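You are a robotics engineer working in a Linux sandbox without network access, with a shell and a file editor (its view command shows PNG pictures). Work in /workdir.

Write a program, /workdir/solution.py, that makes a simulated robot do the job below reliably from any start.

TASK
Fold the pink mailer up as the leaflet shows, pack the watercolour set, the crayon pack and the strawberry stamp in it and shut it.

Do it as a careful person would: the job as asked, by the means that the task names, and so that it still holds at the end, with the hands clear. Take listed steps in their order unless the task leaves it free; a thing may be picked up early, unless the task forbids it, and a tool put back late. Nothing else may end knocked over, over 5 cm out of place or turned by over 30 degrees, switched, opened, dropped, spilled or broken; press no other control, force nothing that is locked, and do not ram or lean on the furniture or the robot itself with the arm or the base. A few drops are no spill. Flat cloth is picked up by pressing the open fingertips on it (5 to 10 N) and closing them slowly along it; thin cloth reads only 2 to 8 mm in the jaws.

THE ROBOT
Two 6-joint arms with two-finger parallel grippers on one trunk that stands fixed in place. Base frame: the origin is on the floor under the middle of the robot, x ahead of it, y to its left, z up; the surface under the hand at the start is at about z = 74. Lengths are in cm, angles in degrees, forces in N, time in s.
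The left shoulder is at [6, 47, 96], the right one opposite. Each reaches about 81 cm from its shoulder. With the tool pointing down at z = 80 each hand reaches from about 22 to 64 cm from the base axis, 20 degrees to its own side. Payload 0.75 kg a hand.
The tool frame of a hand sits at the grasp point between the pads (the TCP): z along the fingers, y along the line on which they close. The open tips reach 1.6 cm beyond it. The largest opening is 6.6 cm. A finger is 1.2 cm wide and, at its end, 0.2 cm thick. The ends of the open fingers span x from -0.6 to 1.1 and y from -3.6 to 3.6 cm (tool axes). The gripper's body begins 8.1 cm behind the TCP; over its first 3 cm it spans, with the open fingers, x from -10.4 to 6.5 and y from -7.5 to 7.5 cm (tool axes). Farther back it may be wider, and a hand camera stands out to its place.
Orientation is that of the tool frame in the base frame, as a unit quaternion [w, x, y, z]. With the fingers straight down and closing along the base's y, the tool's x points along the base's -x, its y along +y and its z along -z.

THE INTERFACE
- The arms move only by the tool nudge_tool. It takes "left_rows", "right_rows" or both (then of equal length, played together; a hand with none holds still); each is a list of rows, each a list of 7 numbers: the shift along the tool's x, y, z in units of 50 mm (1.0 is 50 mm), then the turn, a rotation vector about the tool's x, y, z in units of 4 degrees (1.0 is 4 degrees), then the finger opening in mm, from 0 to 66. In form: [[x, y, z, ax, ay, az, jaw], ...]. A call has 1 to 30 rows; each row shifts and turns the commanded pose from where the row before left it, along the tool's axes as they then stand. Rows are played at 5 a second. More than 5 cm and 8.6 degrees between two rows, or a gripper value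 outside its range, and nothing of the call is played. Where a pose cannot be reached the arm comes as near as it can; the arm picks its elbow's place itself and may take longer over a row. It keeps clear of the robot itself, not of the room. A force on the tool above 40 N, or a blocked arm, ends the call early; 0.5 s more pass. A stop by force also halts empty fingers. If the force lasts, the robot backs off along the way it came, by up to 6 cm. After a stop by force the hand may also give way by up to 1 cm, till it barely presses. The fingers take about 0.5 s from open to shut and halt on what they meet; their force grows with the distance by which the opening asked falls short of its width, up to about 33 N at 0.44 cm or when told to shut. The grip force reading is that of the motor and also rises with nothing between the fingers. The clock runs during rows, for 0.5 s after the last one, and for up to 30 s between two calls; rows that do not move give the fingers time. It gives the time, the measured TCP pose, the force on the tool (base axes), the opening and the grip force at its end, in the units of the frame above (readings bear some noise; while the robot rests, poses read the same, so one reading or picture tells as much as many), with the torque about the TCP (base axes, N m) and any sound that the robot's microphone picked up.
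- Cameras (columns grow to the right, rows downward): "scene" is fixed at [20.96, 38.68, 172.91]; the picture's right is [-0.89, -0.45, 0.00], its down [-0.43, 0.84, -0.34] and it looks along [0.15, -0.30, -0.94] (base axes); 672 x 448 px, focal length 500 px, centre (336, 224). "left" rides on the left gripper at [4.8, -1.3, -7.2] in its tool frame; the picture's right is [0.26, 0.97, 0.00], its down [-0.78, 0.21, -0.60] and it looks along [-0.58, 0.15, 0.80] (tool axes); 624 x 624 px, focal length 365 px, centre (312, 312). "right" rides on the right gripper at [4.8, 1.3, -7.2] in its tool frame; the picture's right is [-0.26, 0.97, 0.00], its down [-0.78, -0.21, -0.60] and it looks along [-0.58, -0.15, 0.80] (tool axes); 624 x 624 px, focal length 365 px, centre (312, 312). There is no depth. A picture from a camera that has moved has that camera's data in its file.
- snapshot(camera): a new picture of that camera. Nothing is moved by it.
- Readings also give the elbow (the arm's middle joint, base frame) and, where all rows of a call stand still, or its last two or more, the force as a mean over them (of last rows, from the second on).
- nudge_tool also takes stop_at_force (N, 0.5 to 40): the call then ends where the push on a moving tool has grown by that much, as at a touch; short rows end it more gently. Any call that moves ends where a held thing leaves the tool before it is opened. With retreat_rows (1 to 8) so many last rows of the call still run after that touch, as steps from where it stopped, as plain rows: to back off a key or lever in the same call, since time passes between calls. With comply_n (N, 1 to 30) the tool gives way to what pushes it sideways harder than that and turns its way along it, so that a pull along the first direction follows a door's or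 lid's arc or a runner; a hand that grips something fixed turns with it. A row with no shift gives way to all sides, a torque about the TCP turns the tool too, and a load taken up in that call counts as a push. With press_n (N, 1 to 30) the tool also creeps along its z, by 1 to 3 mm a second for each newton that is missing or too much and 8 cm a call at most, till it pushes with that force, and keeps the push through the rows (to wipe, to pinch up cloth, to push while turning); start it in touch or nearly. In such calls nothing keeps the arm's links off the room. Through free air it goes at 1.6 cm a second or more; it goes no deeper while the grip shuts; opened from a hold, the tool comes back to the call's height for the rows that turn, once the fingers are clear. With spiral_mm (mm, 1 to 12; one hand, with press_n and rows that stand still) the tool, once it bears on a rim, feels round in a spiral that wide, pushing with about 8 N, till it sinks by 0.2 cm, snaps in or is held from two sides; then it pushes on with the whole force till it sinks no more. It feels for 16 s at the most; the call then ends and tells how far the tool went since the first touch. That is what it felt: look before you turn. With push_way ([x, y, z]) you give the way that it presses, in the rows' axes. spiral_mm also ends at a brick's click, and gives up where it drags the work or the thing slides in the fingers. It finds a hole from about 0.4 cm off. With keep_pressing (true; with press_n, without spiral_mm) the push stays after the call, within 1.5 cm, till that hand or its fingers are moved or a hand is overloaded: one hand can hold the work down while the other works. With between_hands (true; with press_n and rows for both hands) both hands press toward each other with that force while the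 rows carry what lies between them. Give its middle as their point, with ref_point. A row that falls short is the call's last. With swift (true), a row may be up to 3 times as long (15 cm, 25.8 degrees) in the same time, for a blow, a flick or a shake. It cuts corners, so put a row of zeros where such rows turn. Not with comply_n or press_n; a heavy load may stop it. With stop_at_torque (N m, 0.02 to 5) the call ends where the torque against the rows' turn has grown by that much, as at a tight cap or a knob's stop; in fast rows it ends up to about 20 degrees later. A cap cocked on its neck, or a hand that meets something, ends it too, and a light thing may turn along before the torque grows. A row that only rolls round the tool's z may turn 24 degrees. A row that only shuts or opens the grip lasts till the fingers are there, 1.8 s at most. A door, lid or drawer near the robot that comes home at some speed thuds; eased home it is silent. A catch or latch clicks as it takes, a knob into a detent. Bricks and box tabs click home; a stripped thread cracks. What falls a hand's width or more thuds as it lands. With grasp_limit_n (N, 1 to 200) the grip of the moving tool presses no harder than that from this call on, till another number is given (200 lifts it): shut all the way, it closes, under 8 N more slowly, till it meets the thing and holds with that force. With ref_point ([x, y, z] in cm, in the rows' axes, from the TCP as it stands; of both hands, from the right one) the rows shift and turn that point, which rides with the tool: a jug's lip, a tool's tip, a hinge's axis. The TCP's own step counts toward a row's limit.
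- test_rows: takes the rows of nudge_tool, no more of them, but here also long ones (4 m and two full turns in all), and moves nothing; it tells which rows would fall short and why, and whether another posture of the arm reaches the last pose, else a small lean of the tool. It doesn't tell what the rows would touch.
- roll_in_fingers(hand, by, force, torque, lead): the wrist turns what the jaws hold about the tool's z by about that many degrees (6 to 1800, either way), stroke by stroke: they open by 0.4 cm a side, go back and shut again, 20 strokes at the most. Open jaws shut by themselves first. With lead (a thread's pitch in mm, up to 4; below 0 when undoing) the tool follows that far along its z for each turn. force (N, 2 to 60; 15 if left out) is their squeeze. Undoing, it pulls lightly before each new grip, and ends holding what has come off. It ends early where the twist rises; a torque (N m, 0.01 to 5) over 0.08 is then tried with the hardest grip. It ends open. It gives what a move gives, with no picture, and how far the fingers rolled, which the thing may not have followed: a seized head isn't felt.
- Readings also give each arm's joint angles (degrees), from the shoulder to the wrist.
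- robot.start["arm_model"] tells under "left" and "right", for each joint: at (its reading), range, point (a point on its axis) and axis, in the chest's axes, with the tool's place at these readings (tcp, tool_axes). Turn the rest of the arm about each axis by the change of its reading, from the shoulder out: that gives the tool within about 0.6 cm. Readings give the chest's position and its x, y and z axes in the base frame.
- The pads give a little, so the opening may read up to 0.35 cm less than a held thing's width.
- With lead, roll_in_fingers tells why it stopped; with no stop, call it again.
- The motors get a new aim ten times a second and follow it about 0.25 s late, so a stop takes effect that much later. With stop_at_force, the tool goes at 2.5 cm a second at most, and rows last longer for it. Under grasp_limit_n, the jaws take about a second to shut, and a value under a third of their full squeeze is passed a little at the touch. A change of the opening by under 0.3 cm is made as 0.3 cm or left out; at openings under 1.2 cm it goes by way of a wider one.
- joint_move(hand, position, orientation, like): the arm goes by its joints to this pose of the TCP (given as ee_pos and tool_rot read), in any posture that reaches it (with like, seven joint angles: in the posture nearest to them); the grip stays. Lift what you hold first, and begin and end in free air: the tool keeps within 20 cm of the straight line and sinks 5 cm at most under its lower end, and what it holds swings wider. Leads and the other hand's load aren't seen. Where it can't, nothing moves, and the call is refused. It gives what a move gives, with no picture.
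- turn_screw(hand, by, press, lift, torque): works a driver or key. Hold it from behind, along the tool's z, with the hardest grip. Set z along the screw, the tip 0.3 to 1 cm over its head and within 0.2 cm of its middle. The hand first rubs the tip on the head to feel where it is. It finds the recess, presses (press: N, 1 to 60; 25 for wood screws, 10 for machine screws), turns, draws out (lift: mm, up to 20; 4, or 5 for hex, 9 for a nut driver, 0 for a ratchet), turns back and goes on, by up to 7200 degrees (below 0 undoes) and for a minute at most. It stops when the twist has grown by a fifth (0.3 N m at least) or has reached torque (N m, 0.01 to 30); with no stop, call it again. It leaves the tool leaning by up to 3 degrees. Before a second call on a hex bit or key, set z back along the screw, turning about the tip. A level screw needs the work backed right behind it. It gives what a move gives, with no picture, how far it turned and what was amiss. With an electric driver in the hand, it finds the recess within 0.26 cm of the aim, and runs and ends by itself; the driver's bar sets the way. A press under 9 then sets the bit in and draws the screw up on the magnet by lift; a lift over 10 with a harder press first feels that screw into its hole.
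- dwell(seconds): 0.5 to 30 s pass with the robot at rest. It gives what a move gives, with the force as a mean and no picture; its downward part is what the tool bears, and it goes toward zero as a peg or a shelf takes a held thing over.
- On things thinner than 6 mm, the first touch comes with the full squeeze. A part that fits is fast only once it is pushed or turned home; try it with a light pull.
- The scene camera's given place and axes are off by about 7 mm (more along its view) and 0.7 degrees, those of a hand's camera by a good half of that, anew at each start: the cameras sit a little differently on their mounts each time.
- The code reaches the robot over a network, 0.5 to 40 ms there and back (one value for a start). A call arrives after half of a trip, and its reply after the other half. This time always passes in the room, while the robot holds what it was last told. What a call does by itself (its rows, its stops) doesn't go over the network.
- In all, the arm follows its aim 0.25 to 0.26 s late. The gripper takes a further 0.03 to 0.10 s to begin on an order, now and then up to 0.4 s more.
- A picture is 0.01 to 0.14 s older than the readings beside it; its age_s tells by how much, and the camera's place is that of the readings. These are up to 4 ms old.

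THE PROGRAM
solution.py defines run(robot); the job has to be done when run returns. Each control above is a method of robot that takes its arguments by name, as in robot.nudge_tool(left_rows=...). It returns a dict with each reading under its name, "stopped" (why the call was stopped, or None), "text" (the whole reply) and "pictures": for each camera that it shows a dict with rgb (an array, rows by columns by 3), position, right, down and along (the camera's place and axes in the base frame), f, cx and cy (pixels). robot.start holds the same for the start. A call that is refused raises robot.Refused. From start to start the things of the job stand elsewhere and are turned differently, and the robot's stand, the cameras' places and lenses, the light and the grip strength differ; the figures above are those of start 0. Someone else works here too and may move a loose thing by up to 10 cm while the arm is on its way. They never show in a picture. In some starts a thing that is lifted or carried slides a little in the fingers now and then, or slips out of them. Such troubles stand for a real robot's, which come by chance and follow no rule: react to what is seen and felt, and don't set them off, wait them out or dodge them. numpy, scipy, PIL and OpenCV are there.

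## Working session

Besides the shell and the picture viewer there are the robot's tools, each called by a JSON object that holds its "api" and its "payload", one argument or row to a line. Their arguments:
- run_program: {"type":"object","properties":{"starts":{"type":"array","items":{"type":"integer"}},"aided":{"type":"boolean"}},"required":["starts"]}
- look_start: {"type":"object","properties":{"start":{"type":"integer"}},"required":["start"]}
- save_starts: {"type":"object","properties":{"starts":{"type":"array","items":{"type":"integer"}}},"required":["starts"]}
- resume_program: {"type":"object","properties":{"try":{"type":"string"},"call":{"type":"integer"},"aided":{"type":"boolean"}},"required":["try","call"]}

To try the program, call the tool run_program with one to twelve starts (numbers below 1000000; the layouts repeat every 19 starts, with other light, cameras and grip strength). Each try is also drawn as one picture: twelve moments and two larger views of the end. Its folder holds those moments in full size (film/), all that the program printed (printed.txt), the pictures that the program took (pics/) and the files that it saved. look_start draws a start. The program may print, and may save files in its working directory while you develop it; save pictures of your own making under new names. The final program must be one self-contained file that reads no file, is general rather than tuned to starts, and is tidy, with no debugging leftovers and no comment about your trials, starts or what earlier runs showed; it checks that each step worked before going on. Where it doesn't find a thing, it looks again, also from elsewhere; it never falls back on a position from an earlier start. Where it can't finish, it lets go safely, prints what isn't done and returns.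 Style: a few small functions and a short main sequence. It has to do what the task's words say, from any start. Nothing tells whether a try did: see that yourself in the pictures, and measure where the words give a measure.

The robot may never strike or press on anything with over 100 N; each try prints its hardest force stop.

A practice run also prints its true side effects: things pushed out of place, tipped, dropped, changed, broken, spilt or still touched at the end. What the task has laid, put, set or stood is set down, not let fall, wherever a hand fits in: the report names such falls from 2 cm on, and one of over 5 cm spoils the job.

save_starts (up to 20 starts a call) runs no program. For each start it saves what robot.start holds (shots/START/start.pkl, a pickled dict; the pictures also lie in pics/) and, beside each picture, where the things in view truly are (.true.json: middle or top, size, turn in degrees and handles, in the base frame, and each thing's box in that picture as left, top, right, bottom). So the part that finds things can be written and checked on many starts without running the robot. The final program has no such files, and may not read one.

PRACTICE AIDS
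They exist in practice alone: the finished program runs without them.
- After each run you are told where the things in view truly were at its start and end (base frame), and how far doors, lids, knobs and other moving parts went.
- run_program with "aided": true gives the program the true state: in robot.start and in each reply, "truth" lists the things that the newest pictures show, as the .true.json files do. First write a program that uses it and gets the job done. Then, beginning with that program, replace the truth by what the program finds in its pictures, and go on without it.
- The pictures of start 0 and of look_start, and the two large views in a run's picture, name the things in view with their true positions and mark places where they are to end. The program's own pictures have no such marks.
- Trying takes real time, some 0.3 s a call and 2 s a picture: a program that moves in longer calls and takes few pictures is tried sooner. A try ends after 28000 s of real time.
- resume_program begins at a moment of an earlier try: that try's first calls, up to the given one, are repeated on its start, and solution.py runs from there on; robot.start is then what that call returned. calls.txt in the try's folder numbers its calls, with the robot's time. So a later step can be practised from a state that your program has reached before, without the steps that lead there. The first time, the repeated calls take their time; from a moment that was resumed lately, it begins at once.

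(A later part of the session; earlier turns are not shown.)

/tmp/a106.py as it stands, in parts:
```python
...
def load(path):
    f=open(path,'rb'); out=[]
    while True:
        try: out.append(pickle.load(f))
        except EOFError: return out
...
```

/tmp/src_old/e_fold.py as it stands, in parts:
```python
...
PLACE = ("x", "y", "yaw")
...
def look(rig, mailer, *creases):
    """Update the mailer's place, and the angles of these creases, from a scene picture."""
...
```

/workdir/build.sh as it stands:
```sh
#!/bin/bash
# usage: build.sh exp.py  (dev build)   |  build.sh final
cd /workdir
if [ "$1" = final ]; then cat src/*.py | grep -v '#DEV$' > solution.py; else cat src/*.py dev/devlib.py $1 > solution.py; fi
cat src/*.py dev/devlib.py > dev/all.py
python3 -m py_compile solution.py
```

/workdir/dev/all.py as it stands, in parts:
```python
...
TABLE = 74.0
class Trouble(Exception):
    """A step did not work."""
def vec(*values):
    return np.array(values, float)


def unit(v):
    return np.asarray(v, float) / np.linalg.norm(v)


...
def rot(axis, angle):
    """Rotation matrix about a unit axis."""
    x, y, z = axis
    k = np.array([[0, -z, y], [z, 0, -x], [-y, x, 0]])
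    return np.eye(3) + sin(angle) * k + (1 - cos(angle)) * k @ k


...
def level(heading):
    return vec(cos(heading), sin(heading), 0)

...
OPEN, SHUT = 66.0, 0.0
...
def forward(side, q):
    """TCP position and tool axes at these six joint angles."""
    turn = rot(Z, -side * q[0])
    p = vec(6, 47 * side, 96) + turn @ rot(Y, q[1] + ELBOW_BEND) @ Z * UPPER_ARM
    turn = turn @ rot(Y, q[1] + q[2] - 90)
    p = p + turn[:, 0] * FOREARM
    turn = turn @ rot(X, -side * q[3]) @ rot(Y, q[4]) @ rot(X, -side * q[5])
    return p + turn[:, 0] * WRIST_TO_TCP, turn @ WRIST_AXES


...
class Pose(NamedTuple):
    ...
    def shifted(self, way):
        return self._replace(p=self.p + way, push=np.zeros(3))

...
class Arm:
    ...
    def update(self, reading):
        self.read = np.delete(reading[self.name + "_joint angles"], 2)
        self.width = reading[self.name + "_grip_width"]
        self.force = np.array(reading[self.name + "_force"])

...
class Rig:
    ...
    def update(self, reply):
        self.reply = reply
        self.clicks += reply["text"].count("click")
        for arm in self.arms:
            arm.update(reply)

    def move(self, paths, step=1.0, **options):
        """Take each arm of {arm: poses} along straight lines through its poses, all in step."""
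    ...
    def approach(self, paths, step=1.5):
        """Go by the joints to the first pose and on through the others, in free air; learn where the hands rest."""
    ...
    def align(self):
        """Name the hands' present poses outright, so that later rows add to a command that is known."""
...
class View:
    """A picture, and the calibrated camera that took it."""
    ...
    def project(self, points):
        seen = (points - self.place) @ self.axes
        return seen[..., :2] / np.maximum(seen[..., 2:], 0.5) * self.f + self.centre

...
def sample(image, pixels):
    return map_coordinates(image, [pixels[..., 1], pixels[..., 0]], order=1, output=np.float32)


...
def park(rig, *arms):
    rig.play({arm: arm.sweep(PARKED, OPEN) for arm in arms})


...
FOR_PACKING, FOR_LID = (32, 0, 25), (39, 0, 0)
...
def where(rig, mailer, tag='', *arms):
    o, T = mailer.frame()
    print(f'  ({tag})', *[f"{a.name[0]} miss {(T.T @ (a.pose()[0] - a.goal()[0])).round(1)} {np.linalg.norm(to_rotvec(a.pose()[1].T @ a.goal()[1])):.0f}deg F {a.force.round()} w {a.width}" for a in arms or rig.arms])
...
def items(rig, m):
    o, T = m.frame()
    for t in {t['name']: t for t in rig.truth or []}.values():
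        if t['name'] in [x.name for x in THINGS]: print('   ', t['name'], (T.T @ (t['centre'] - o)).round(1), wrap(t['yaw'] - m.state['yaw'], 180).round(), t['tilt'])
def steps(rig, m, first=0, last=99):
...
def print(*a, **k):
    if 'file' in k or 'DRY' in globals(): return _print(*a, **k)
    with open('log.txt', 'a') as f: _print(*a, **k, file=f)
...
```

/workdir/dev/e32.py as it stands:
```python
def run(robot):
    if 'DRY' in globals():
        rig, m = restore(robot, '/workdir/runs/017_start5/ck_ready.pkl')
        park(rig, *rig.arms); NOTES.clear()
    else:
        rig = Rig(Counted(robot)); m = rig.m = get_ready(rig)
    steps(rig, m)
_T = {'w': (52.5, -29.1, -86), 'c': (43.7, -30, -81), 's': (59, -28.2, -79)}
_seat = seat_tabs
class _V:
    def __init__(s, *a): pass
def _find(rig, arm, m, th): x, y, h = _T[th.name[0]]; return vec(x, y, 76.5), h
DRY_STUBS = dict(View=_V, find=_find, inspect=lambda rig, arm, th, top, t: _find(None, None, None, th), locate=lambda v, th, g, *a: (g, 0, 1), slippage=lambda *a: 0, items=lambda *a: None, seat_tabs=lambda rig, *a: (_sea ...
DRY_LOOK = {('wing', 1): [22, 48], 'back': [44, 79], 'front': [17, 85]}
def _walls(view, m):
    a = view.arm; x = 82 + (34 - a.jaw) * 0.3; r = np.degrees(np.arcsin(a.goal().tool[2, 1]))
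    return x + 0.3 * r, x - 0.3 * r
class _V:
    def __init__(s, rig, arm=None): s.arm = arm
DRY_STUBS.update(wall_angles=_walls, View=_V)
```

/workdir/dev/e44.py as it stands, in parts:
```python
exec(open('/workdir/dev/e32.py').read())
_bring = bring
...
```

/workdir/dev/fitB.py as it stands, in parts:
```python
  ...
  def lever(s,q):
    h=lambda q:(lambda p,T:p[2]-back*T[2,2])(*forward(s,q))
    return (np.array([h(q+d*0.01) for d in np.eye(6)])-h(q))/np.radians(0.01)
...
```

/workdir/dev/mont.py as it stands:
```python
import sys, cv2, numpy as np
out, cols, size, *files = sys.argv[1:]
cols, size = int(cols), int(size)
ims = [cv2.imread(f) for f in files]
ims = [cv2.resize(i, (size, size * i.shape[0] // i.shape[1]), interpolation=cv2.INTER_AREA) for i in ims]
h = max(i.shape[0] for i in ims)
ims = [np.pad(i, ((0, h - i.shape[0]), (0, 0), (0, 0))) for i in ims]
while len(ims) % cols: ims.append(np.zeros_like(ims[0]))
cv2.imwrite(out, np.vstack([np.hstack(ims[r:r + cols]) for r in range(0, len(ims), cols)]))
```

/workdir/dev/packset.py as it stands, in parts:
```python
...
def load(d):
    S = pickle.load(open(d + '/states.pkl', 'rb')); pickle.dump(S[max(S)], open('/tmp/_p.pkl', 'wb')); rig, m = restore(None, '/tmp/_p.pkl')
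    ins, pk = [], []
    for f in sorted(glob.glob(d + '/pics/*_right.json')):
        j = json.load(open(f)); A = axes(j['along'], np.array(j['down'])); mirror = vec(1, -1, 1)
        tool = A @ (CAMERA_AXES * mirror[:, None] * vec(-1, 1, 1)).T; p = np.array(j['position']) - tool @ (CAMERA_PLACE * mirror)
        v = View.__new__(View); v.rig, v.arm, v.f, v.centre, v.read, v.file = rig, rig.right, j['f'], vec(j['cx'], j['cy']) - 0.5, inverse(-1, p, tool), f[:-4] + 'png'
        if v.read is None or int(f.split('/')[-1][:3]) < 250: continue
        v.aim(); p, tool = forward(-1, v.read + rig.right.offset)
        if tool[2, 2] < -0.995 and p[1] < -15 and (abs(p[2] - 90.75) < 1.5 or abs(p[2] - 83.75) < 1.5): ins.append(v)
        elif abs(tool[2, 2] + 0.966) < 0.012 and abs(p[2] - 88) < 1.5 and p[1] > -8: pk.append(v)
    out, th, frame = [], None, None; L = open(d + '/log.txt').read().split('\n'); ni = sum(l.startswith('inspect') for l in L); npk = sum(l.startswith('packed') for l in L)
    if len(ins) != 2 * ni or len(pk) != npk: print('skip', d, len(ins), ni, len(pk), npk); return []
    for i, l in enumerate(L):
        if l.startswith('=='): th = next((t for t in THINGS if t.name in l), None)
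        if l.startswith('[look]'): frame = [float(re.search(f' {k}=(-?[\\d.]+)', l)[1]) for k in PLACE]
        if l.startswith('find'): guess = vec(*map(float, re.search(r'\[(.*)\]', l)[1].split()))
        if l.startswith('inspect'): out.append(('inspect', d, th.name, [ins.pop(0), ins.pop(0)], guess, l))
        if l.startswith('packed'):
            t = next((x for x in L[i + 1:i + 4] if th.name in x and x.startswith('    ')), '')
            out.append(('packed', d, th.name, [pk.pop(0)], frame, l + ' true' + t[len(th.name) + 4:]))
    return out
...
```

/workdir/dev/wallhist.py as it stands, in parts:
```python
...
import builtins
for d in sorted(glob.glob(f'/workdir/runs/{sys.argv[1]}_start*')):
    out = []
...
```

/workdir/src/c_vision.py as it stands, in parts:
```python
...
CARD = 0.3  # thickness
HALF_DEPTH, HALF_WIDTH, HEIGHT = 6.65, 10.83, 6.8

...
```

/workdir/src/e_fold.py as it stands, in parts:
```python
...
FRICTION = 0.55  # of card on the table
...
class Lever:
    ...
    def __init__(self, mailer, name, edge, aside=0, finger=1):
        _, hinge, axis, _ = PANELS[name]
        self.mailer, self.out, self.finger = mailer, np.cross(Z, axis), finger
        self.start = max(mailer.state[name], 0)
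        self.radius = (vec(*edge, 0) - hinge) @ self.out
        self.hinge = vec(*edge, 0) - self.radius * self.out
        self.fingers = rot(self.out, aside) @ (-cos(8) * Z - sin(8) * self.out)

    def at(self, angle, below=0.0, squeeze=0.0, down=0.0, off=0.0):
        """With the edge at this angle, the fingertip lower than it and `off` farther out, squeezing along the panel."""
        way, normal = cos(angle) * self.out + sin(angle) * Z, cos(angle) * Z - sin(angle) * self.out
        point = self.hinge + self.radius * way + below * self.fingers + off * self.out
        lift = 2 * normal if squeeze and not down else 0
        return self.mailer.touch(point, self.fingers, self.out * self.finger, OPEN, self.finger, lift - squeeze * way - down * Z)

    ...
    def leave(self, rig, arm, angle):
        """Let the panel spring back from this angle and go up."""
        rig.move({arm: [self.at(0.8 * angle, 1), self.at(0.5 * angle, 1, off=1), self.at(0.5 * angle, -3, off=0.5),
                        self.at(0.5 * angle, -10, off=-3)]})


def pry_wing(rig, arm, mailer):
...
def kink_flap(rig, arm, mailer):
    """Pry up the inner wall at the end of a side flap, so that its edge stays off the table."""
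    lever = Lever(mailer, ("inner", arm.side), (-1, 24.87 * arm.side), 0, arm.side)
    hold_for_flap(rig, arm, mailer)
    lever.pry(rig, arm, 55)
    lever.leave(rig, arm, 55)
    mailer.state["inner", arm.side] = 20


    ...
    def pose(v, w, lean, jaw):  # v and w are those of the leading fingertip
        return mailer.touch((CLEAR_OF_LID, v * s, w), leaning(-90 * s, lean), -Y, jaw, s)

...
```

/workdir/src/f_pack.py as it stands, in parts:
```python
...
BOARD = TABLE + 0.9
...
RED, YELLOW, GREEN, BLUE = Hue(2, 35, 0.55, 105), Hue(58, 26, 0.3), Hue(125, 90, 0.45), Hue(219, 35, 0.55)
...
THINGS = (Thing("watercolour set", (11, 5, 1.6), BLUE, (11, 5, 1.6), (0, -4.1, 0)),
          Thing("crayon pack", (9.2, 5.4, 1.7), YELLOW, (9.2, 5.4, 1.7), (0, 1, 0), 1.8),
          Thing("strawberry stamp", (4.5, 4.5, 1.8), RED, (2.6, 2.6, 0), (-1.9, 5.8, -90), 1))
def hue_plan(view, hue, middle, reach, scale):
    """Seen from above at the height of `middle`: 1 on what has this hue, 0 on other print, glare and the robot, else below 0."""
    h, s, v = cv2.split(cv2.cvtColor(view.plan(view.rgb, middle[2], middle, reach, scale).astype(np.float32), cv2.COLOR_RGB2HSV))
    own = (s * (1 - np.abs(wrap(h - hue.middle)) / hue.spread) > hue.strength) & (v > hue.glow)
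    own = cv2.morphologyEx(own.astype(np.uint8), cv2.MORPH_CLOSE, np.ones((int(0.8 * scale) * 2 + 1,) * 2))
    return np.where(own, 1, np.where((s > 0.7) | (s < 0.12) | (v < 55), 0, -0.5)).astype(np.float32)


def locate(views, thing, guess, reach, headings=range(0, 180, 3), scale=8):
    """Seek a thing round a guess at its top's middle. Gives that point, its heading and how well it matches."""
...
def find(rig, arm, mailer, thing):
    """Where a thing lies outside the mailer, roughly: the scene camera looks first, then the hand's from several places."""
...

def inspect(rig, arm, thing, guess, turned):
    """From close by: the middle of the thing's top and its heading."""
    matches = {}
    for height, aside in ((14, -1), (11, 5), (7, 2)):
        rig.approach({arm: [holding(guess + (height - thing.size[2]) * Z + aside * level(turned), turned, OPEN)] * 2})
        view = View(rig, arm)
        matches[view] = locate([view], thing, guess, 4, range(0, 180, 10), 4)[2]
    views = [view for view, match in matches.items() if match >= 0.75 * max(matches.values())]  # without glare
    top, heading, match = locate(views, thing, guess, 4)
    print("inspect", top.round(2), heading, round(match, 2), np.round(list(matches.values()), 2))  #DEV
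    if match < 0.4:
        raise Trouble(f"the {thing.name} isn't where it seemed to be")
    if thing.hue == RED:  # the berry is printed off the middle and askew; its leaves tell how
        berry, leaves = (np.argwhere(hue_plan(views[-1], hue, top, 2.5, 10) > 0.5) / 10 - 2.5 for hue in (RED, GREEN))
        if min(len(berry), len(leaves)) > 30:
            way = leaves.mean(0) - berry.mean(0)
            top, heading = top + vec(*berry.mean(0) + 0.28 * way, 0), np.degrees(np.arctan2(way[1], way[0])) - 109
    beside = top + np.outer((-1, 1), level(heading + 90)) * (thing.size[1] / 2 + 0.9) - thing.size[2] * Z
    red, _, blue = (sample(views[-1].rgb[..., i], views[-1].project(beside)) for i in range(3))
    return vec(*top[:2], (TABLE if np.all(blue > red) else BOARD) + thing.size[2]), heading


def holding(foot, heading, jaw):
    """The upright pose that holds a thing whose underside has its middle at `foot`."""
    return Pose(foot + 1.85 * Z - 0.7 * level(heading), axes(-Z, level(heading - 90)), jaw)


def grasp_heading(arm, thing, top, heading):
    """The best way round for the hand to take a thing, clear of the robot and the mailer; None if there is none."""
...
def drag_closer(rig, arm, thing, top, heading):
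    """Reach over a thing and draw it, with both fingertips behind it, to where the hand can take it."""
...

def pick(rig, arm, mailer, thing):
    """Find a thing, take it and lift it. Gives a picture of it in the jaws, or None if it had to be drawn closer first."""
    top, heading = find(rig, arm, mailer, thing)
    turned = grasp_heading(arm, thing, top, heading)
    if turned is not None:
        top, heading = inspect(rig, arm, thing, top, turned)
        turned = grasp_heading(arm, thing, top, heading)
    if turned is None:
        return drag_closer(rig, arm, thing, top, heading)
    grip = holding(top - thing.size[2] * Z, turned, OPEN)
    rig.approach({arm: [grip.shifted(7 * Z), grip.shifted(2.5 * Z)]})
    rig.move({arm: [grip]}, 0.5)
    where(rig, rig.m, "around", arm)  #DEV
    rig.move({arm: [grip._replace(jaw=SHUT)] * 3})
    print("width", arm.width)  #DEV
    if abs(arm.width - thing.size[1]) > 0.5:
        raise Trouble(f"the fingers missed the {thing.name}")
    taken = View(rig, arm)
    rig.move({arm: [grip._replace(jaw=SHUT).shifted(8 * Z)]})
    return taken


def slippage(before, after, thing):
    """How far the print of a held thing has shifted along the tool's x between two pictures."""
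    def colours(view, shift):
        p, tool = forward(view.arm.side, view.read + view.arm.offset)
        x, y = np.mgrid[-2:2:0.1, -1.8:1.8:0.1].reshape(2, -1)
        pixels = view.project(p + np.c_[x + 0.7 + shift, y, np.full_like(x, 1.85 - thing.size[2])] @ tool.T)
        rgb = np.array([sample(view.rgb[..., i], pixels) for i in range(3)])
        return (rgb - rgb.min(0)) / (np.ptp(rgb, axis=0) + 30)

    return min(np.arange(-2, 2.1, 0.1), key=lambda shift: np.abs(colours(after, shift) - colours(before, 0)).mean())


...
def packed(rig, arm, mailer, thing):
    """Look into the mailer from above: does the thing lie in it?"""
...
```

View /tmp/m.png

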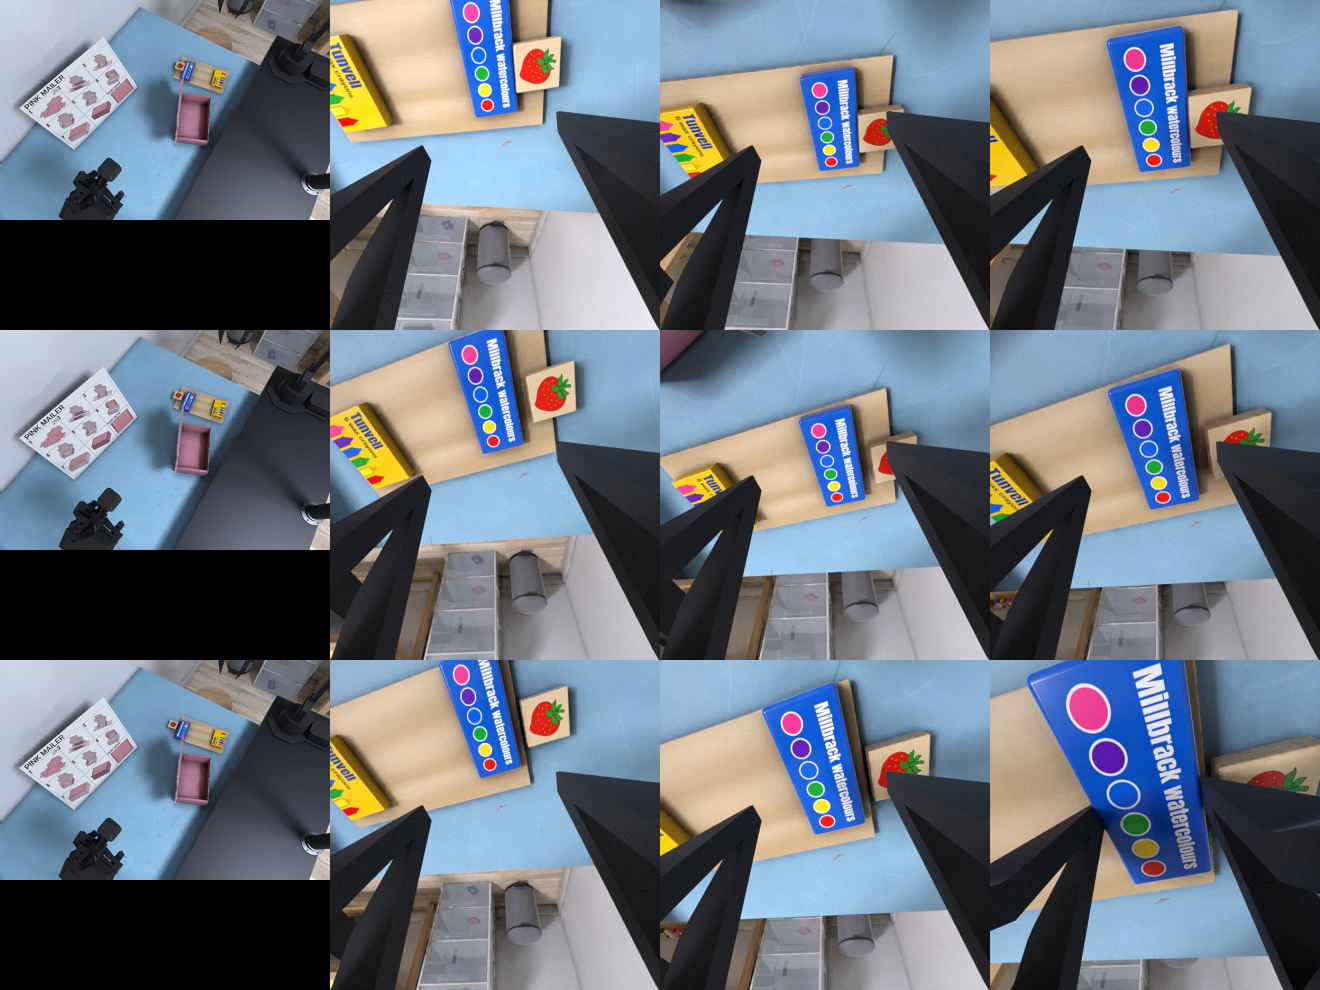

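```bash
cd /workdir/runs/113_start102/pics && ls *.png | awk -F_ '$1>340 && $1<430' | tr '\n' ' '; F=$(ls *_right.png | awk -F_ '$1>362 && $1<430' | tail -12); python3 /workdir/dev/mont.py /tmp/m.png 4 330 $F; echo $F
```

```text
344_scene.png 345_left.png 362_scene.png 363_left.png 366_scene.png 367_left.png 370_scene.png 374_right.png 377_right.png 380_right.png 389_scene.png 390_left.png 391_right.png 392_scene.png 396_right.png 399_right.png 402_right.png 411_scene.png 412_left.png 413_right.png 414_scene.png 418_right.png 421_right.png 424_right.png 374_right.png 377_right.png 380_right.png 391_right.png 396_right.png 399_right.png 402_right.png 413_right.png 418_right.png 421_right.png 424_right.png
```

View /tmp/m.png

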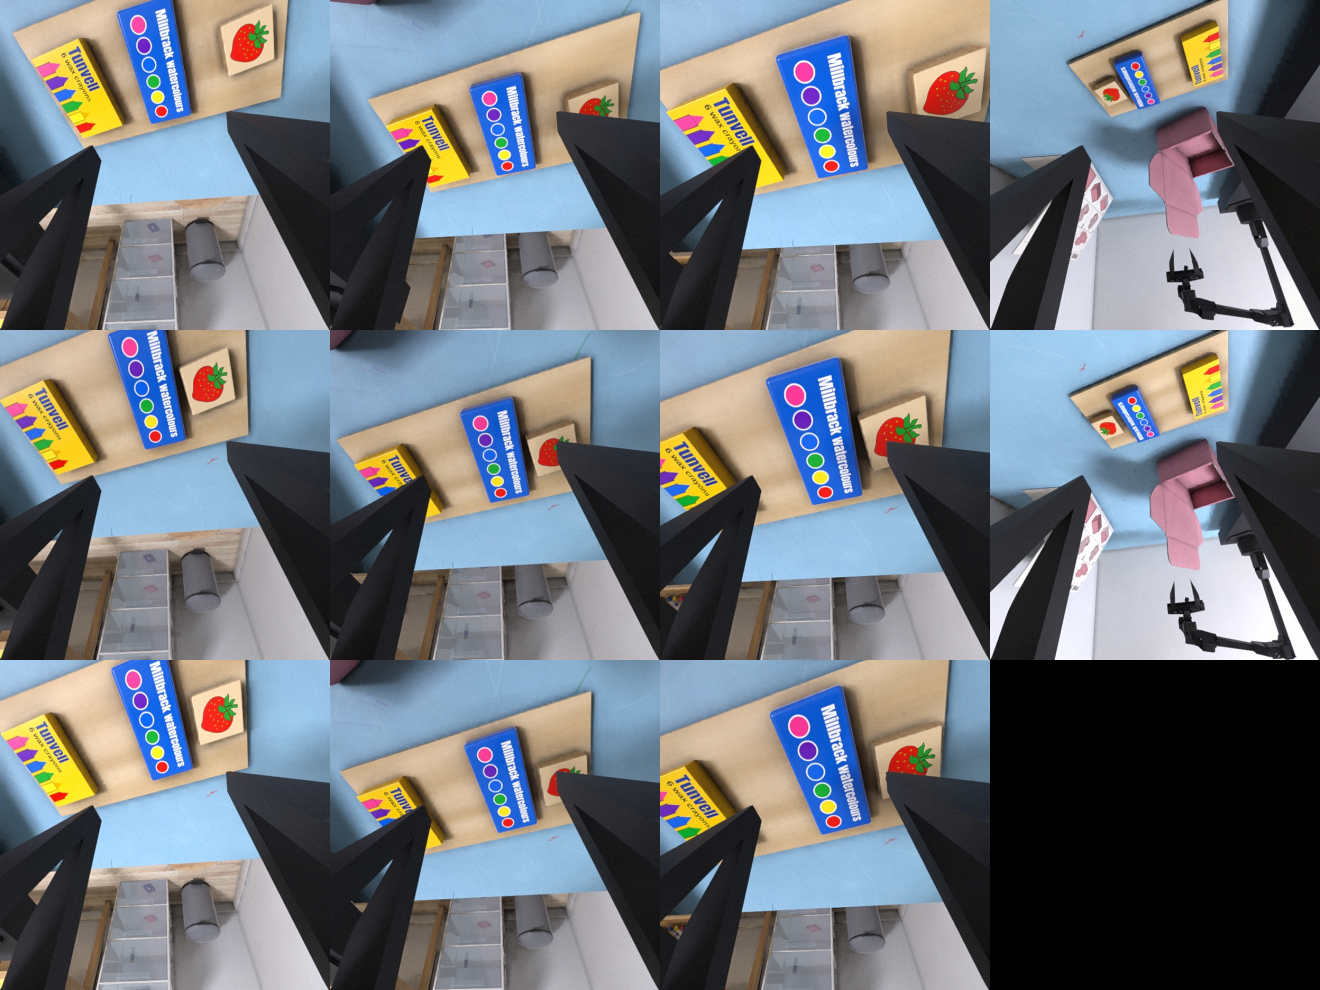

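```bash
cd /workdir && cat > dev/inbox.py <<'E'
"""inbox.py TRY OUT: montage of each run's last look into the open mailer (right camera above it)."""
import sys, glob, json, os, cv2, numpy as np
tiles=[]
for d in sorted(glob.glob(f'/workdir/runs/{sys.argv[1]}_start*'), key=lambda d:int(d.split('start')[1])):
    best=None
    for j in sorted(glob.glob(d+'/pics/*_right.json')):
        c=json.load(open(j)); p=np.array(c['position'])
        if abs(p[1])<8 and 93<p[2]<99 and int(os.path.basename(j)[:3])>300: best=j
    im=cv2.imread(best[:-4]+'png') if best else np.zeros((624,624,3),np.uint8)
    im=cv2.resize(im[:470],(420,316)); cv2.putText(im,d.split('start')[1],(5,25),0,0.9,(255,255,255),2); tiles.append(im)
while len(tiles)%4: tiles.append(tiles[0]*0)
cv2.imwrite(sys.argv[2],np.vstack([np.hstack(tiles[i:i+4]) for i in range(0,len(tiles),4)]))
E
python3 dev/inbox.py 113 /tmp/m.png
```

```text
(no output)
```

View /tmp/m.png

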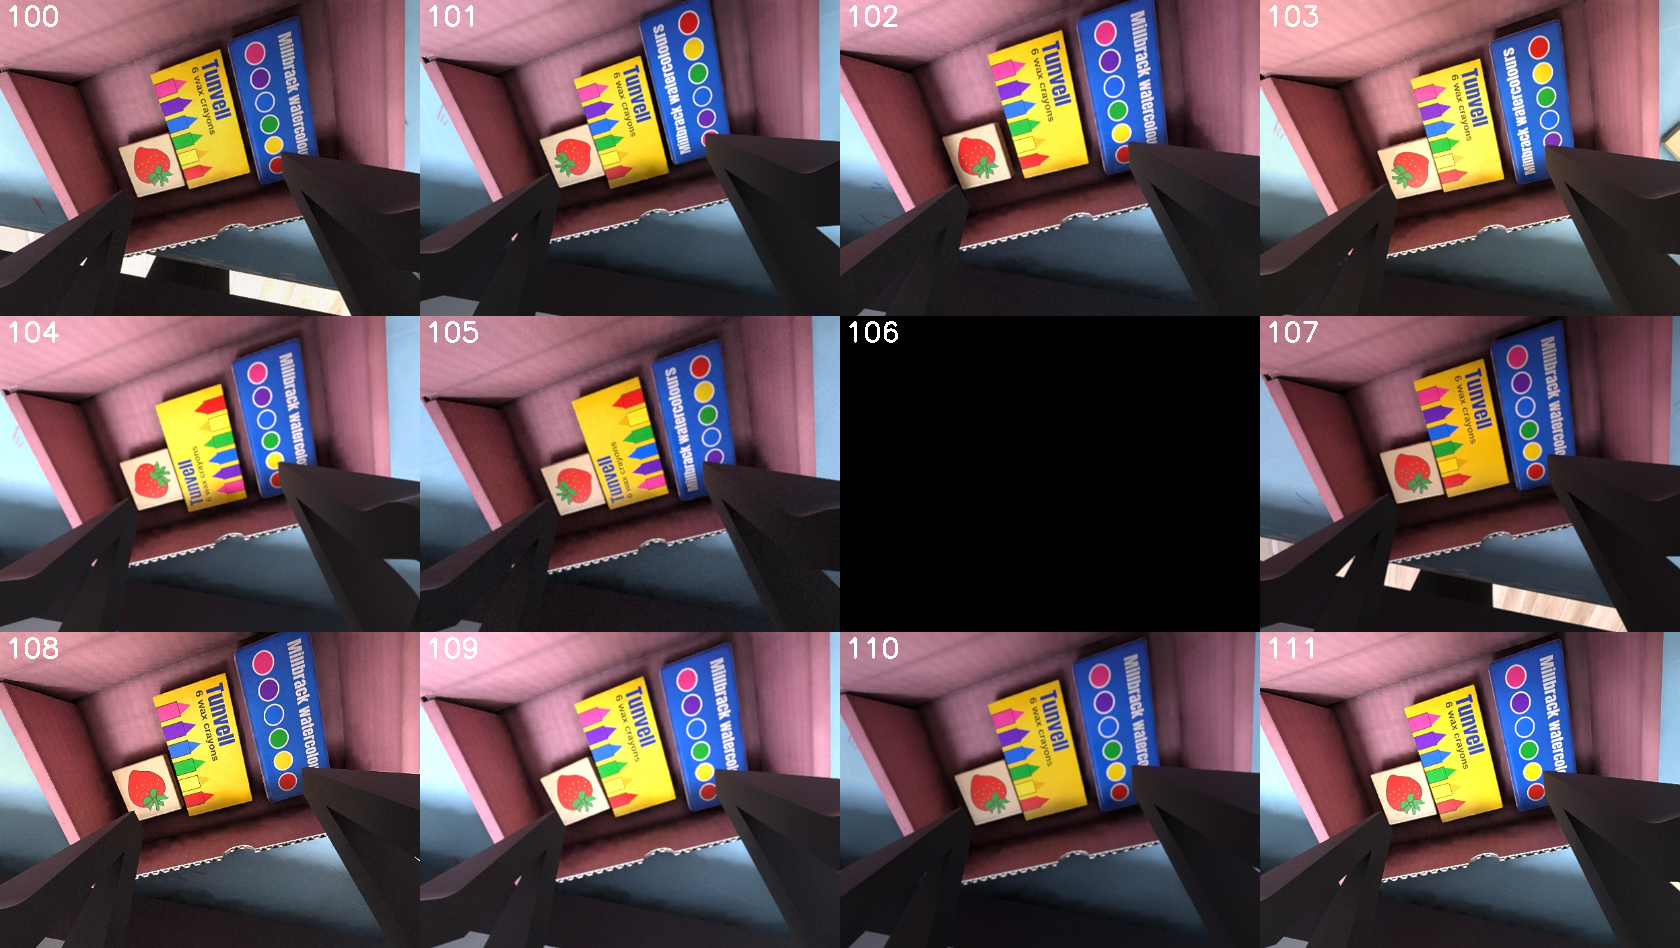

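```bash
cd /workdir && grep -h -A1 '(around)' runs/1[01]*_start*/log.txt | grep -v '^--' | paste - - | python3 -c "
import sys,re,numpy as np
r=[]
for l in sys.stdin:
    m=re.search(r'miss \[(.*?)\].*F \[(.*?)\].*width ([\d.]+)',l)
    if m: r.append((float(m[1].split()[2]),float(m[2].split()[2]),float(m[3])))
r=np.array(r); print(len(r)); print(r[np.argsort(-r[:,0])][:10].tolist()); print(np.percentile(r[:,0],[0,5,50,95]))
"; grep -n snapshot runs/113_start102/calls.txt | awk -F: '{print $2}' | awk '$1>335 && $1<400 {printf "%s(%s) ", $1,$2}'; grep -n "^== 13" runs/114_start102/log.txt
```

```text
73
[[0.4, 4.0, 5.3], [0.4, 15.0, 0.0], [0.2, 4.0, 5.31], [0.2, 5.0, 4.92], [0.2, 6.0, 4.41], [0.1, 4.0, 4.95], [0.1, 6.0, 4.44], [0.1, 5.0, 4.42], [0.1, 5.0, 5.32], [0.1, 4.0, 4.9]]
[-0.3 -0.2 -0.1  0.2]
336(916.0) 345(935.2) 346(935.2) 347(935.2) 348(935.8) 352(943.8) 355(945.7) 358(947.3) 367(967.4) 368(967.4) 369(967.4) 370(968.0) 374(976.0) 377(977.9) 380(979.5) 389(998.5) 390(998.6) 391(998.6) 392(999.2) 395(1006.5) 398(1008.3) 66:== 13 watercolour set from call 319
```

```bash
cd /workdir && python3 - <<'E'
import re
p='src/e_fold.py'; s=open(p).read()
s=s.replace('''        self.mailer, self.out, self.finger = mailer, np.cross(Z, axis), finger
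''','''        self.mailer, self.name, self.out, self.finger = mailer, name, np.cross(Z, axis), finger
''')
s=s.replace('''                        self.at(0.5 * angle, -10, off=-3)]})
''','''                        self.at(0.5 * angle, -10, off=-3)]})
        self.mailer.state[self.name] = 0.8 * angle - 20
''')
s=s.replace('''    lever.leave(rig, arm, 55)
    mailer.state["inner", arm.side] = 20
''','''    lever.leave(rig, arm, 55)
''')
open(p,'w').write(s)
p='src/c_vision.py'; s=open(p).read()
s=s.replace("HALF_DEPTH, HALF_WIDTH, HEIGHT = 6.65, 10.83, 6.8","HALF_DEPTH, HALF_WIDTH = 6.65, 10.83")
open(p,'w').write(s)
E
grep -h '^\[look\]' runs/11[24]_*/log.txt | grep -oE ' (front|Lw)=[0-9-]+(\(![0-9-]+\))?' | awk -F'[=(]' '$2<62' | sort | uniq -c | tr '\n' ' '
```

```text
      1  Lw=-14       4  Lw=-6       8  Lw=-7       1  Lw=-9       2  Lw=10       1  Lw=11(!-2)       3  Lw=12      11  Lw=13      13  Lw=14      17  Lw=15      12  Lw=16       6  Lw=17       3  Lw=18       7  Lw=19       6  Lw=20       1  Lw=21       1  Lw=22       1  Lw=23(!49)       1  Lw=23(!51)       1  Lw=23(!53)       2  Lw=48       3  Lw=49       5  Lw=50       5  Lw=51       2  Lw=52       2  Lw=7       1  Lw=7(!-2)       1  Lw=8(!-2)       1  Lw=9       1  front=1       1  front=10       1  front=11       1  front=13       6  front=16       2  front=18       3  front=19       2  front=20       3  front=46       1  front=9 
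```

```bash
cd /workdir && python3 - <<'E'
p='src/e_fold.py'; s=open(p).read()
s=s.replace("0.8 * angle - 20","0.75 * (angle - 25)")
open(p,'w').write(s)
p='src/f_pack.py'; s=open(p).read()
a=s.index("def inspect("); b=s.index("def holding(")
s=s[:a]+'''def close_views(rig, arm, thing, guess, turned):
    """Pictures of a thing from the hand above it, leaving out those in which glare hides it."""
    matches = {}
    for height, aside in ((14, -1), (11, 5), (7, 2)):
        rig.approach({arm: [holding(guess + (height - thing.size[2]) * Z + aside * level(turned), turned, OPEN)] * 2})
        view = View(rig, arm)
        matches[view] = locate([view], thing, guess, 4, range(0, 180, 10), 4)[2]
    return [view for view, match in matches.items() if match >= 0.75 * max(matches.values())]


def inspect(views, thing, guess):
    """The middle of a thing's top and its heading."""
    top, heading, match = locate(views, thing, guess, 4)
    print("inspect", top.round(2), heading, round(match, 2), len(views))  #DEV
    if match < 0.4:
        raise Trouble(f"the {thing.name} isn't where it seemed to be")
    if thing.hue == RED:  # the berry is printed off the middle and askew; its leaves tell how
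        berry, leaves = (np.argwhere(hue_plan(views[-1], hue, top, 2.5, 10) > 0.5) / 10 - 2.5 for hue in (RED, GREEN))
        if min(len(berry), len(leaves)) > 30:
            way = leaves.mean(0) - berry.mean(0)
            top, heading = top + vec(*berry.mean(0) + 0.28 * way, 0), np.degrees(np.arctan2(way[1], way[0])) - 109
    beside = top + np.outer((-1, 1), level(heading + 90)) * (thing.size[1] / 2 + 0.9) - thing.size[2] * Z
    red, _, blue = (sample(views[-1].rgb[..., i], views[-1].project(beside)) for i in range(3))
    return vec(*top[:2], (TABLE if np.all(blue > red) else BOARD) + thing.size[2]), heading


def crowding(views, thing, top, turned):
    """How a thing has to be shifted for the fingers to find room between it and those still to be packed."""
    across, shift = level(turned + 90), 0
    for other in THINGS[THINGS.index(thing) + 1:]:
        middle, heading, match = locate(views, other, top, 10, range(0, 180, 10), 4)
        side = np.sign((middle - top) @ across)
        gap = max((np.abs((top + 3.5 * side * across - middle) @ rot(Z, heading)) - np.divide(other.size, 2))[:2])
        print("  gap", other.name, (middle - top).round(1), heading, round(match, 2), round(gap, 1))  #DEV
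        if match > 0.35 and gap < 1:
            shift -= side * (2.2 - gap)
    return shift * across


'''+s[b:]
a=s.index("def pick("); b=s.index("def slippage(")
s=s[:a]+'''def make_room(rig, arm, thing, grip, shift, load=5):
    """Press the fingertips on a thing's top and draw it off its neighbour."""
    on_top = grip.shifted((thing.size[2] - 0.25) * Z)._replace(jaw=20)
    drawn = on_top._replace(p=on_top.p + shift, push=load * (FRICTION * unit(shift) - Z))
    rig.approach({arm: [on_top.shifted(5 * Z), on_top.shifted(1.5 * Z)]})
    rig.move({arm: [on_top, on_top._replace(push=-load * Z), drawn, drawn.shifted(0), drawn.shifted(7 * Z)]}, 0.5)
    park(rig, arm)


def pick(rig, arm, mailer, thing):
    """Find a thing, take it and lift it. Gives a picture of it in the jaws, or None if it had to be shifted first."""
    top, heading = find(rig, arm, mailer, thing)
    turned = grasp_heading(arm, thing, top, heading)
    if turned is not None:
        views = close_views(rig, arm, thing, top, turned)
        top, heading = inspect(views, thing, top)
        turned = grasp_heading(arm, thing, top, heading)
    if turned is None:
        return drag_closer(rig, arm, thing, top, heading)
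    grip, shift = holding(top - thing.size[2] * Z, turned, OPEN), crowding(views, thing, top, turned)
    if shift.any():
        return make_room(rig, arm, thing, grip, shift)
    rig.approach({arm: [grip.shifted(7 * Z), grip.shifted(2.5 * Z)]})
    rig.move({arm: [grip]}, 0.5)
    where(rig, rig.m, "around", arm)  #DEV
    if arm.pose()[0][2] > grip.p[2] + 0.8:
        raise Trouble(f"a finger has met something at the {thing.name}")
    rig.move({arm: [grip._replace(jaw=SHUT)] * 3})
    print("width", arm.width)  #DEV
    if abs(arm.width - thing.size[1]) > 0.5:
        raise Trouble(f"the fingers missed the {thing.name}")
    taken = View(rig, arm)
    rig.move({arm: [grip._replace(jaw=SHUT).shifted(8 * Z)]})
    return taken


'''+s[b:]
open(p,'w').write(s)
s=open('dev/e32.py').read()
s=s.replace("inspect=lambda rig, arm, th, top, t: _find(None, None, None, th),","inspect=lambda v, th, top: _find(None, None, None, th), crowding=lambda *a: np.zeros(3),")
open('dev/e32.py','w').write(s)
E
cat > dev/e50.py <<'E'
def run(robot):
    rig, m = at(robot, '114_start102', 319)
    rig.update(robot.start); 
    for a in rig.arms: a.jaw = OPEN
    rig.align(); park(rig, *rig.arms)
    m.state.update(zip(PLACE, FOR_PACKING)); look(rig, m)
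    steps(rig, m, 13, 16)
E
./build.sh dev/e50.py; sed -n '340,350p;364,372p' runs/113_start102/calls.txt | tr '\n' ';'
```

```text
340 922.1 s nudge_tool;341 927.0 s nudge_tool;342 933.6 s nudge_tool;343 934.5 s nudge_tool;344 935.2 s nudge_tool;345 935.2 s snapshot;346 935.2 s snapshot;347 935.2 s snapshot;348 935.8 s snapshot;349 942.4 s nudge_tool;350 943.1 s nudge_tool;364 965.7 s nudge_tool;365 966.6 s nudge_tool;366 967.4 s nudge_tool;367 967.4 s snapshot;368 967.4 s snapshot;369 967.4 s snapshot;370 968.0 s snapshot;371 974.6 s nudge_tool;372 975.3 s nudge_tool;
```

{"api": "resume_program", "payload": {
  "try": "113_start102",
  "call": 344,
  "aided": true
}}

```text
start 102: the program ran to its end; ended at 1128 s after 117 calls; force stops 0; side effects: none; picture: runs/115_start102/film.png
truly, at the start (base frame, cm): pink mailer middle [30.4, 13.6, 74.1], turned -61.0 degrees; watercolour set middle [40.6, -24.7, 75.7], turned -81.0 degrees; pink mailer inside top [30.7, 13.7, 74.3], turned -61.0 degrees; crayon pack middle [31.9, -26.4, 75.7], turned -76.0 degrees; strawberry stamp middle [49.2, -23.1, 75.8], turned -74.0 degrees; pink mailer right front ear middle [28.3, -3.1, 74.1], turned to -0.0 degrees (shut 90.0, open 0.0); pink mailer front wall middle [21.6, 8.6, 74.1], turned to 0.0 degrees (shut 90.0, open 0.0); pink mailer right outer wall middle [37.3, 1.1, 74.1], turned to 0.0 degrees (shut 90.0, open 0.0); pink mailer right wall top middle [39.2, -2.1, 74.1], turned to 0.0 degrees (shut 90.0, open 0.0); prize board middle [40.6, -24.7, 74.4], turned -79.0 degrees; pink mailer right inner wall middle [41.0, -5.3, 74.1], turned to 0.0 degrees (shut 90.0, open 0.0); pink mailer right back ear middle [45.6, 6.6, 74.1],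 turned to 0.0 degrees (shut 90.0, open 0.0); pink mailer back wall middle [39.1, 18.5, 74.1], turned to -0.0 degrees (shut 90.0, open 0.0); pink mailer left front ear middle [15.1, 20.5, 74.1], turned to -0.0 degrees (shut 90.0, open 0.0); pink mailer left outer wall middle [23.4, 26.0, 74.1], turned to 0.0 degrees (shut 90.0, open 0.0); pink mailer left wall top middle [21.6, 29.2, 74.1], turned to 0.0 degrees (shut 90.0, open 0.0)
truly, at the end (base frame, cm): pink mailer middle [31.5, -0.4, 74.1], turned -65.0 degrees; watercolour set middle [33.9, -5.5, 75.1], turned -156.0 degrees; pink mailer inside top [31.9, -0.2, 74.3], turned -65.0 degrees; crayon pack middle [31.4, 0.6, 75.1], turned -157.0 degrees; strawberry stamp middle [27.7, 4.5, 75.2], turned 114.0 degrees; pink mailer left lid wing middle [32.7, 13.7, 87.5], turned to -1.0 degrees (shut 90.0, open 0.0); prize board middle [40.6, -24.7, 74.4], turned -79.0 degrees; pink mailer right lid wing middle [43.2, -8.4, 87.6], turned to 0.1 degrees (shut 90.0, open 0.0); pink mailer right wall top middle [36.0, -9.9, 80.9], turned to 93.4 degrees (shut 90.0, open 0.0); pink mailer tuck flap middle [38.3, 2.8, 97.0], turned to 0.0 degrees (shut 90.0, open 0.0); pink mailer right outer wall middle [36.2, -10.2, 77.6], turned to 89.6 degrees (shut 90.0, open 0.0); pink mailer left back ear middle [30.3, 10.7, 77.5], turned to 89.6 degrees (shut 90.0, open 0.0); pink mailer left wall top middle [27.0, 9.1, 81.0], turned to 87.2 degrees (shut 90.0, open 0.0); pink mailer right inner wall middle [35.9, -9.5, 77.6], turned to 86.0 degrees (shut 90.0, open 0.0); pink mailer lid middle [37.9, 2.6, 87.4], turned to -2.1 degrees (shut 90.0, open 0.0); pink mailer left outer wall middle [26.9, 9.4, 77.6], turned to 89.6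 degrees (shut 90.0, open 0.0)
truly, parts that move: pink mailer right front ear turns from 90 (shut) to 0 (open) degrees: -0 at the start, -33.1 to 141.2 on the way, 89.6 at the end; pink mailer front wall turns from 90 (shut) to 0 (open) degrees: 0 at the start, 0 to 148.3 on the way, 89.2 at the end; pink mailer right outer wall turns from 90 (shut) to 0 (open) degrees: 0 at the start, -1 to 90.9 on the way, 89.6 at the end; pink mailer right wall top turns from 90 (shut) to 0 (open) degrees: 0 at the start, -1 to 98.4 on the way, 93.4 at the end; pink mailer right inner wall turns from 90 (shut) to 0 (open) degrees: 0 at the start, 0 to 109.5 on the way, 86 at the end; pink mailer right back ear turns from 90 (shut) to 0 (open) degrees: 0 at the start, -2.6 to 139.8 on the way, 89.6 at the end; pink mailer back wall turns from 90 (shut) to 0 (open) degrees: -0 at the start, -0 to 89.4 on the way, 89.3 at the end; pink mailer left front ear turns from 90 (shut) to 0 (open) degrees: -0 at the start, -33.1 to 144.2 on the way, 89.6 at the end
```

```bash
cd /workdir; cut -c1-150 runs/115_start102/log.txt
```

```text
resumed from state 319 at call 319
  aligned left [-0.   0.1 -0. ] 935.9 None
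  aligned right [ 0.1 -0.1  0. ] 936.7 None
[look] #325 t=937 x=32.2(!31.7) y=-0.3 yaw=23(!25) Lw=7(!-1) e=0.94
== 13 watercolour set from call 325
find watercolour set [ 44.  -23.3  76.5] 100 0.73
inspect [ 43.88 -23.33  76.5 ] 99 0.9 3
  gap crayon pack [-10.  -3.   0.] 110 0.39 4.3
  gap strawberry stamp [5.2 0.  0. ] 60 0.68 -0.4
[look] #345 t=967 x=32.3(!31.7) y=-0.2 yaw=23(!25) Lw=7(!-1) e=0.91
find watercolour set [ 41.  -23.7  76.5] 100 0.71
inspect [ 41.25 -23.54  76.5 ] 99 0.9 3
  gap crayon pack [-9. -3.  0.] 100 0.74 3.2
  gap strawberry stamp [7.8 0.2 0. ] 50 0.56 1.2
  (around) r miss [-0.1 -0.  -0.2] 0deg F [0. 0. 5.] w 6.61
width 4.9
in hand 0.0 4.9
  (down) r miss [ 0.  -0.1 -0.1] 0deg F [3. 4. 6.] w 4.9
packed [-0.6 -4.3  1.9] 0.81
    watercolour set [-0.4 -4.1  1.1] -0.0 0
    crayon pack [-10.7 -23.9   1.7] 81.0 0
    strawberry stamp [  6.6 -27.6   1.8] 83.0 0
[look] #376 t=1020 x=32.2(!31.7) y=-0.3 yaw=23(!25) Lw=8(!-1) e=0.94
== 14 crayon pack from call 376
find crayon pack [ 32.3 -26.3  76.6] 100 0.7
inspect [ 32.08 -26.46  76.6 ] 105 0.98 3
  gap strawberry stamp [-0.5 -3.2  0. ] 10 0.31 0.6
  (around) r miss [ 0.   0.1 -0. ] 0deg F [3. 2. 6.] w 6.35
width 5.28
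in hand 0.0 5.28
  (down) r miss [0.2 0.2 0.2] 1deg F [3. 8. 8.] w 5.28
packed [-0.1  0.9  2. ] 0.88
    watercolour set [-0.5 -5.4  1.1] 1.0 0
    crayon pack [-0.3  1.1  1.1] -0.0 0
    strawberry stamp [  6.7 -27.5   1.8] 83.0 0
[look] #407 t=1074 x=32.2(!31.7) y=-0.3 yaw=23(!25) Lw=7(!-1) e=0.93
== 15 strawberry stamp from call 407
find strawberry stamp [ 49.  -23.   76.7] 40 0.49
inspect [ 49.   -23.38  76.7 ] 36 0.91 3
  (around) r miss [-0.   0.1 -0. ] 0deg F [5. 2. 6.] w 6.61
width 4.41
in hand 0.0 4.37
  (down) r miss [ 0.2 -0.   0.2] 0deg F [ 5. 11. 10.] w 4.37
packed [-1.8  6.   2.1] 0.81
    watercolour set [-0.5 -5.4  1.1] 1.0 0
    crayon pack [-0.4  1.2  1.1] -0.0 0
    strawberry stamp [-2.2  6.2  1.2] -89.0 0
[look] #436 t=1128 x=31.9 y=-0.4 yaw=24 Lw=7(!-1) e=0.95
END
```

```bash
cd /workdir && python3 - <<'E'
p='src/f_pack.py'; s=open(p).read()
old=s[s.index("        side = np.sign((middle - top) @ across)"):s.index("    return shift * across")]
new='''        apart = (middle - top) @ across
        finger = top + 3.5 * np.sign(apart) * across
        gap = max((np.abs((finger - middle) @ rot(Z, heading)) - np.divide(other.size, 2))[:2])
        print("  gap", other.name, (middle - top).round(1), heading, round(match, 2), round(gap, 1))  #DEV
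        if match > 0.4 and abs(apart) > thing.size[1] / 2 + 1 and gap < 1:
            shift -= np.sign(apart) * (2.2 - gap)
'''
s=s.replace(old,new); open(p,'w').write(s)
E
cd runs/114_start103/pics; ls *_scene.png | tr '\n' ' ' | cut -c1-600; python3 /workdir/dev/mont.py /tmp/m.png 3 440 $(ls *_scene.png | sed -n '2p;4p;5p;7p;9p;11p')
```

```text
000_scene.png 005_scene.png 049_scene.png 050_scene.png 060_scene.png 071_scene.png 087_scene.png 098_scene.png 120_scene.png 131_scene.png 147_scene.png 165_scene.png 187_scene.png 208_scene.png 229_scene.png 238_scene.png 252_scene.png 261_scene.png 301_scene.png 310_scene.png 317_scene.png 326_scene.png 331_scene.png 339_scene.png 360_scene.png 364_scene.png 368_scene.png 396_scene.png 399_scene.png 427_scene.png 430_scene.png 458_scene.png 466_scene.png 481_scene.png 496_scene.png 507_scene.png 515_scene.png 517_scene.png 519_scene.png 521_scene.png 524_scene.png 528_scene.png 
```

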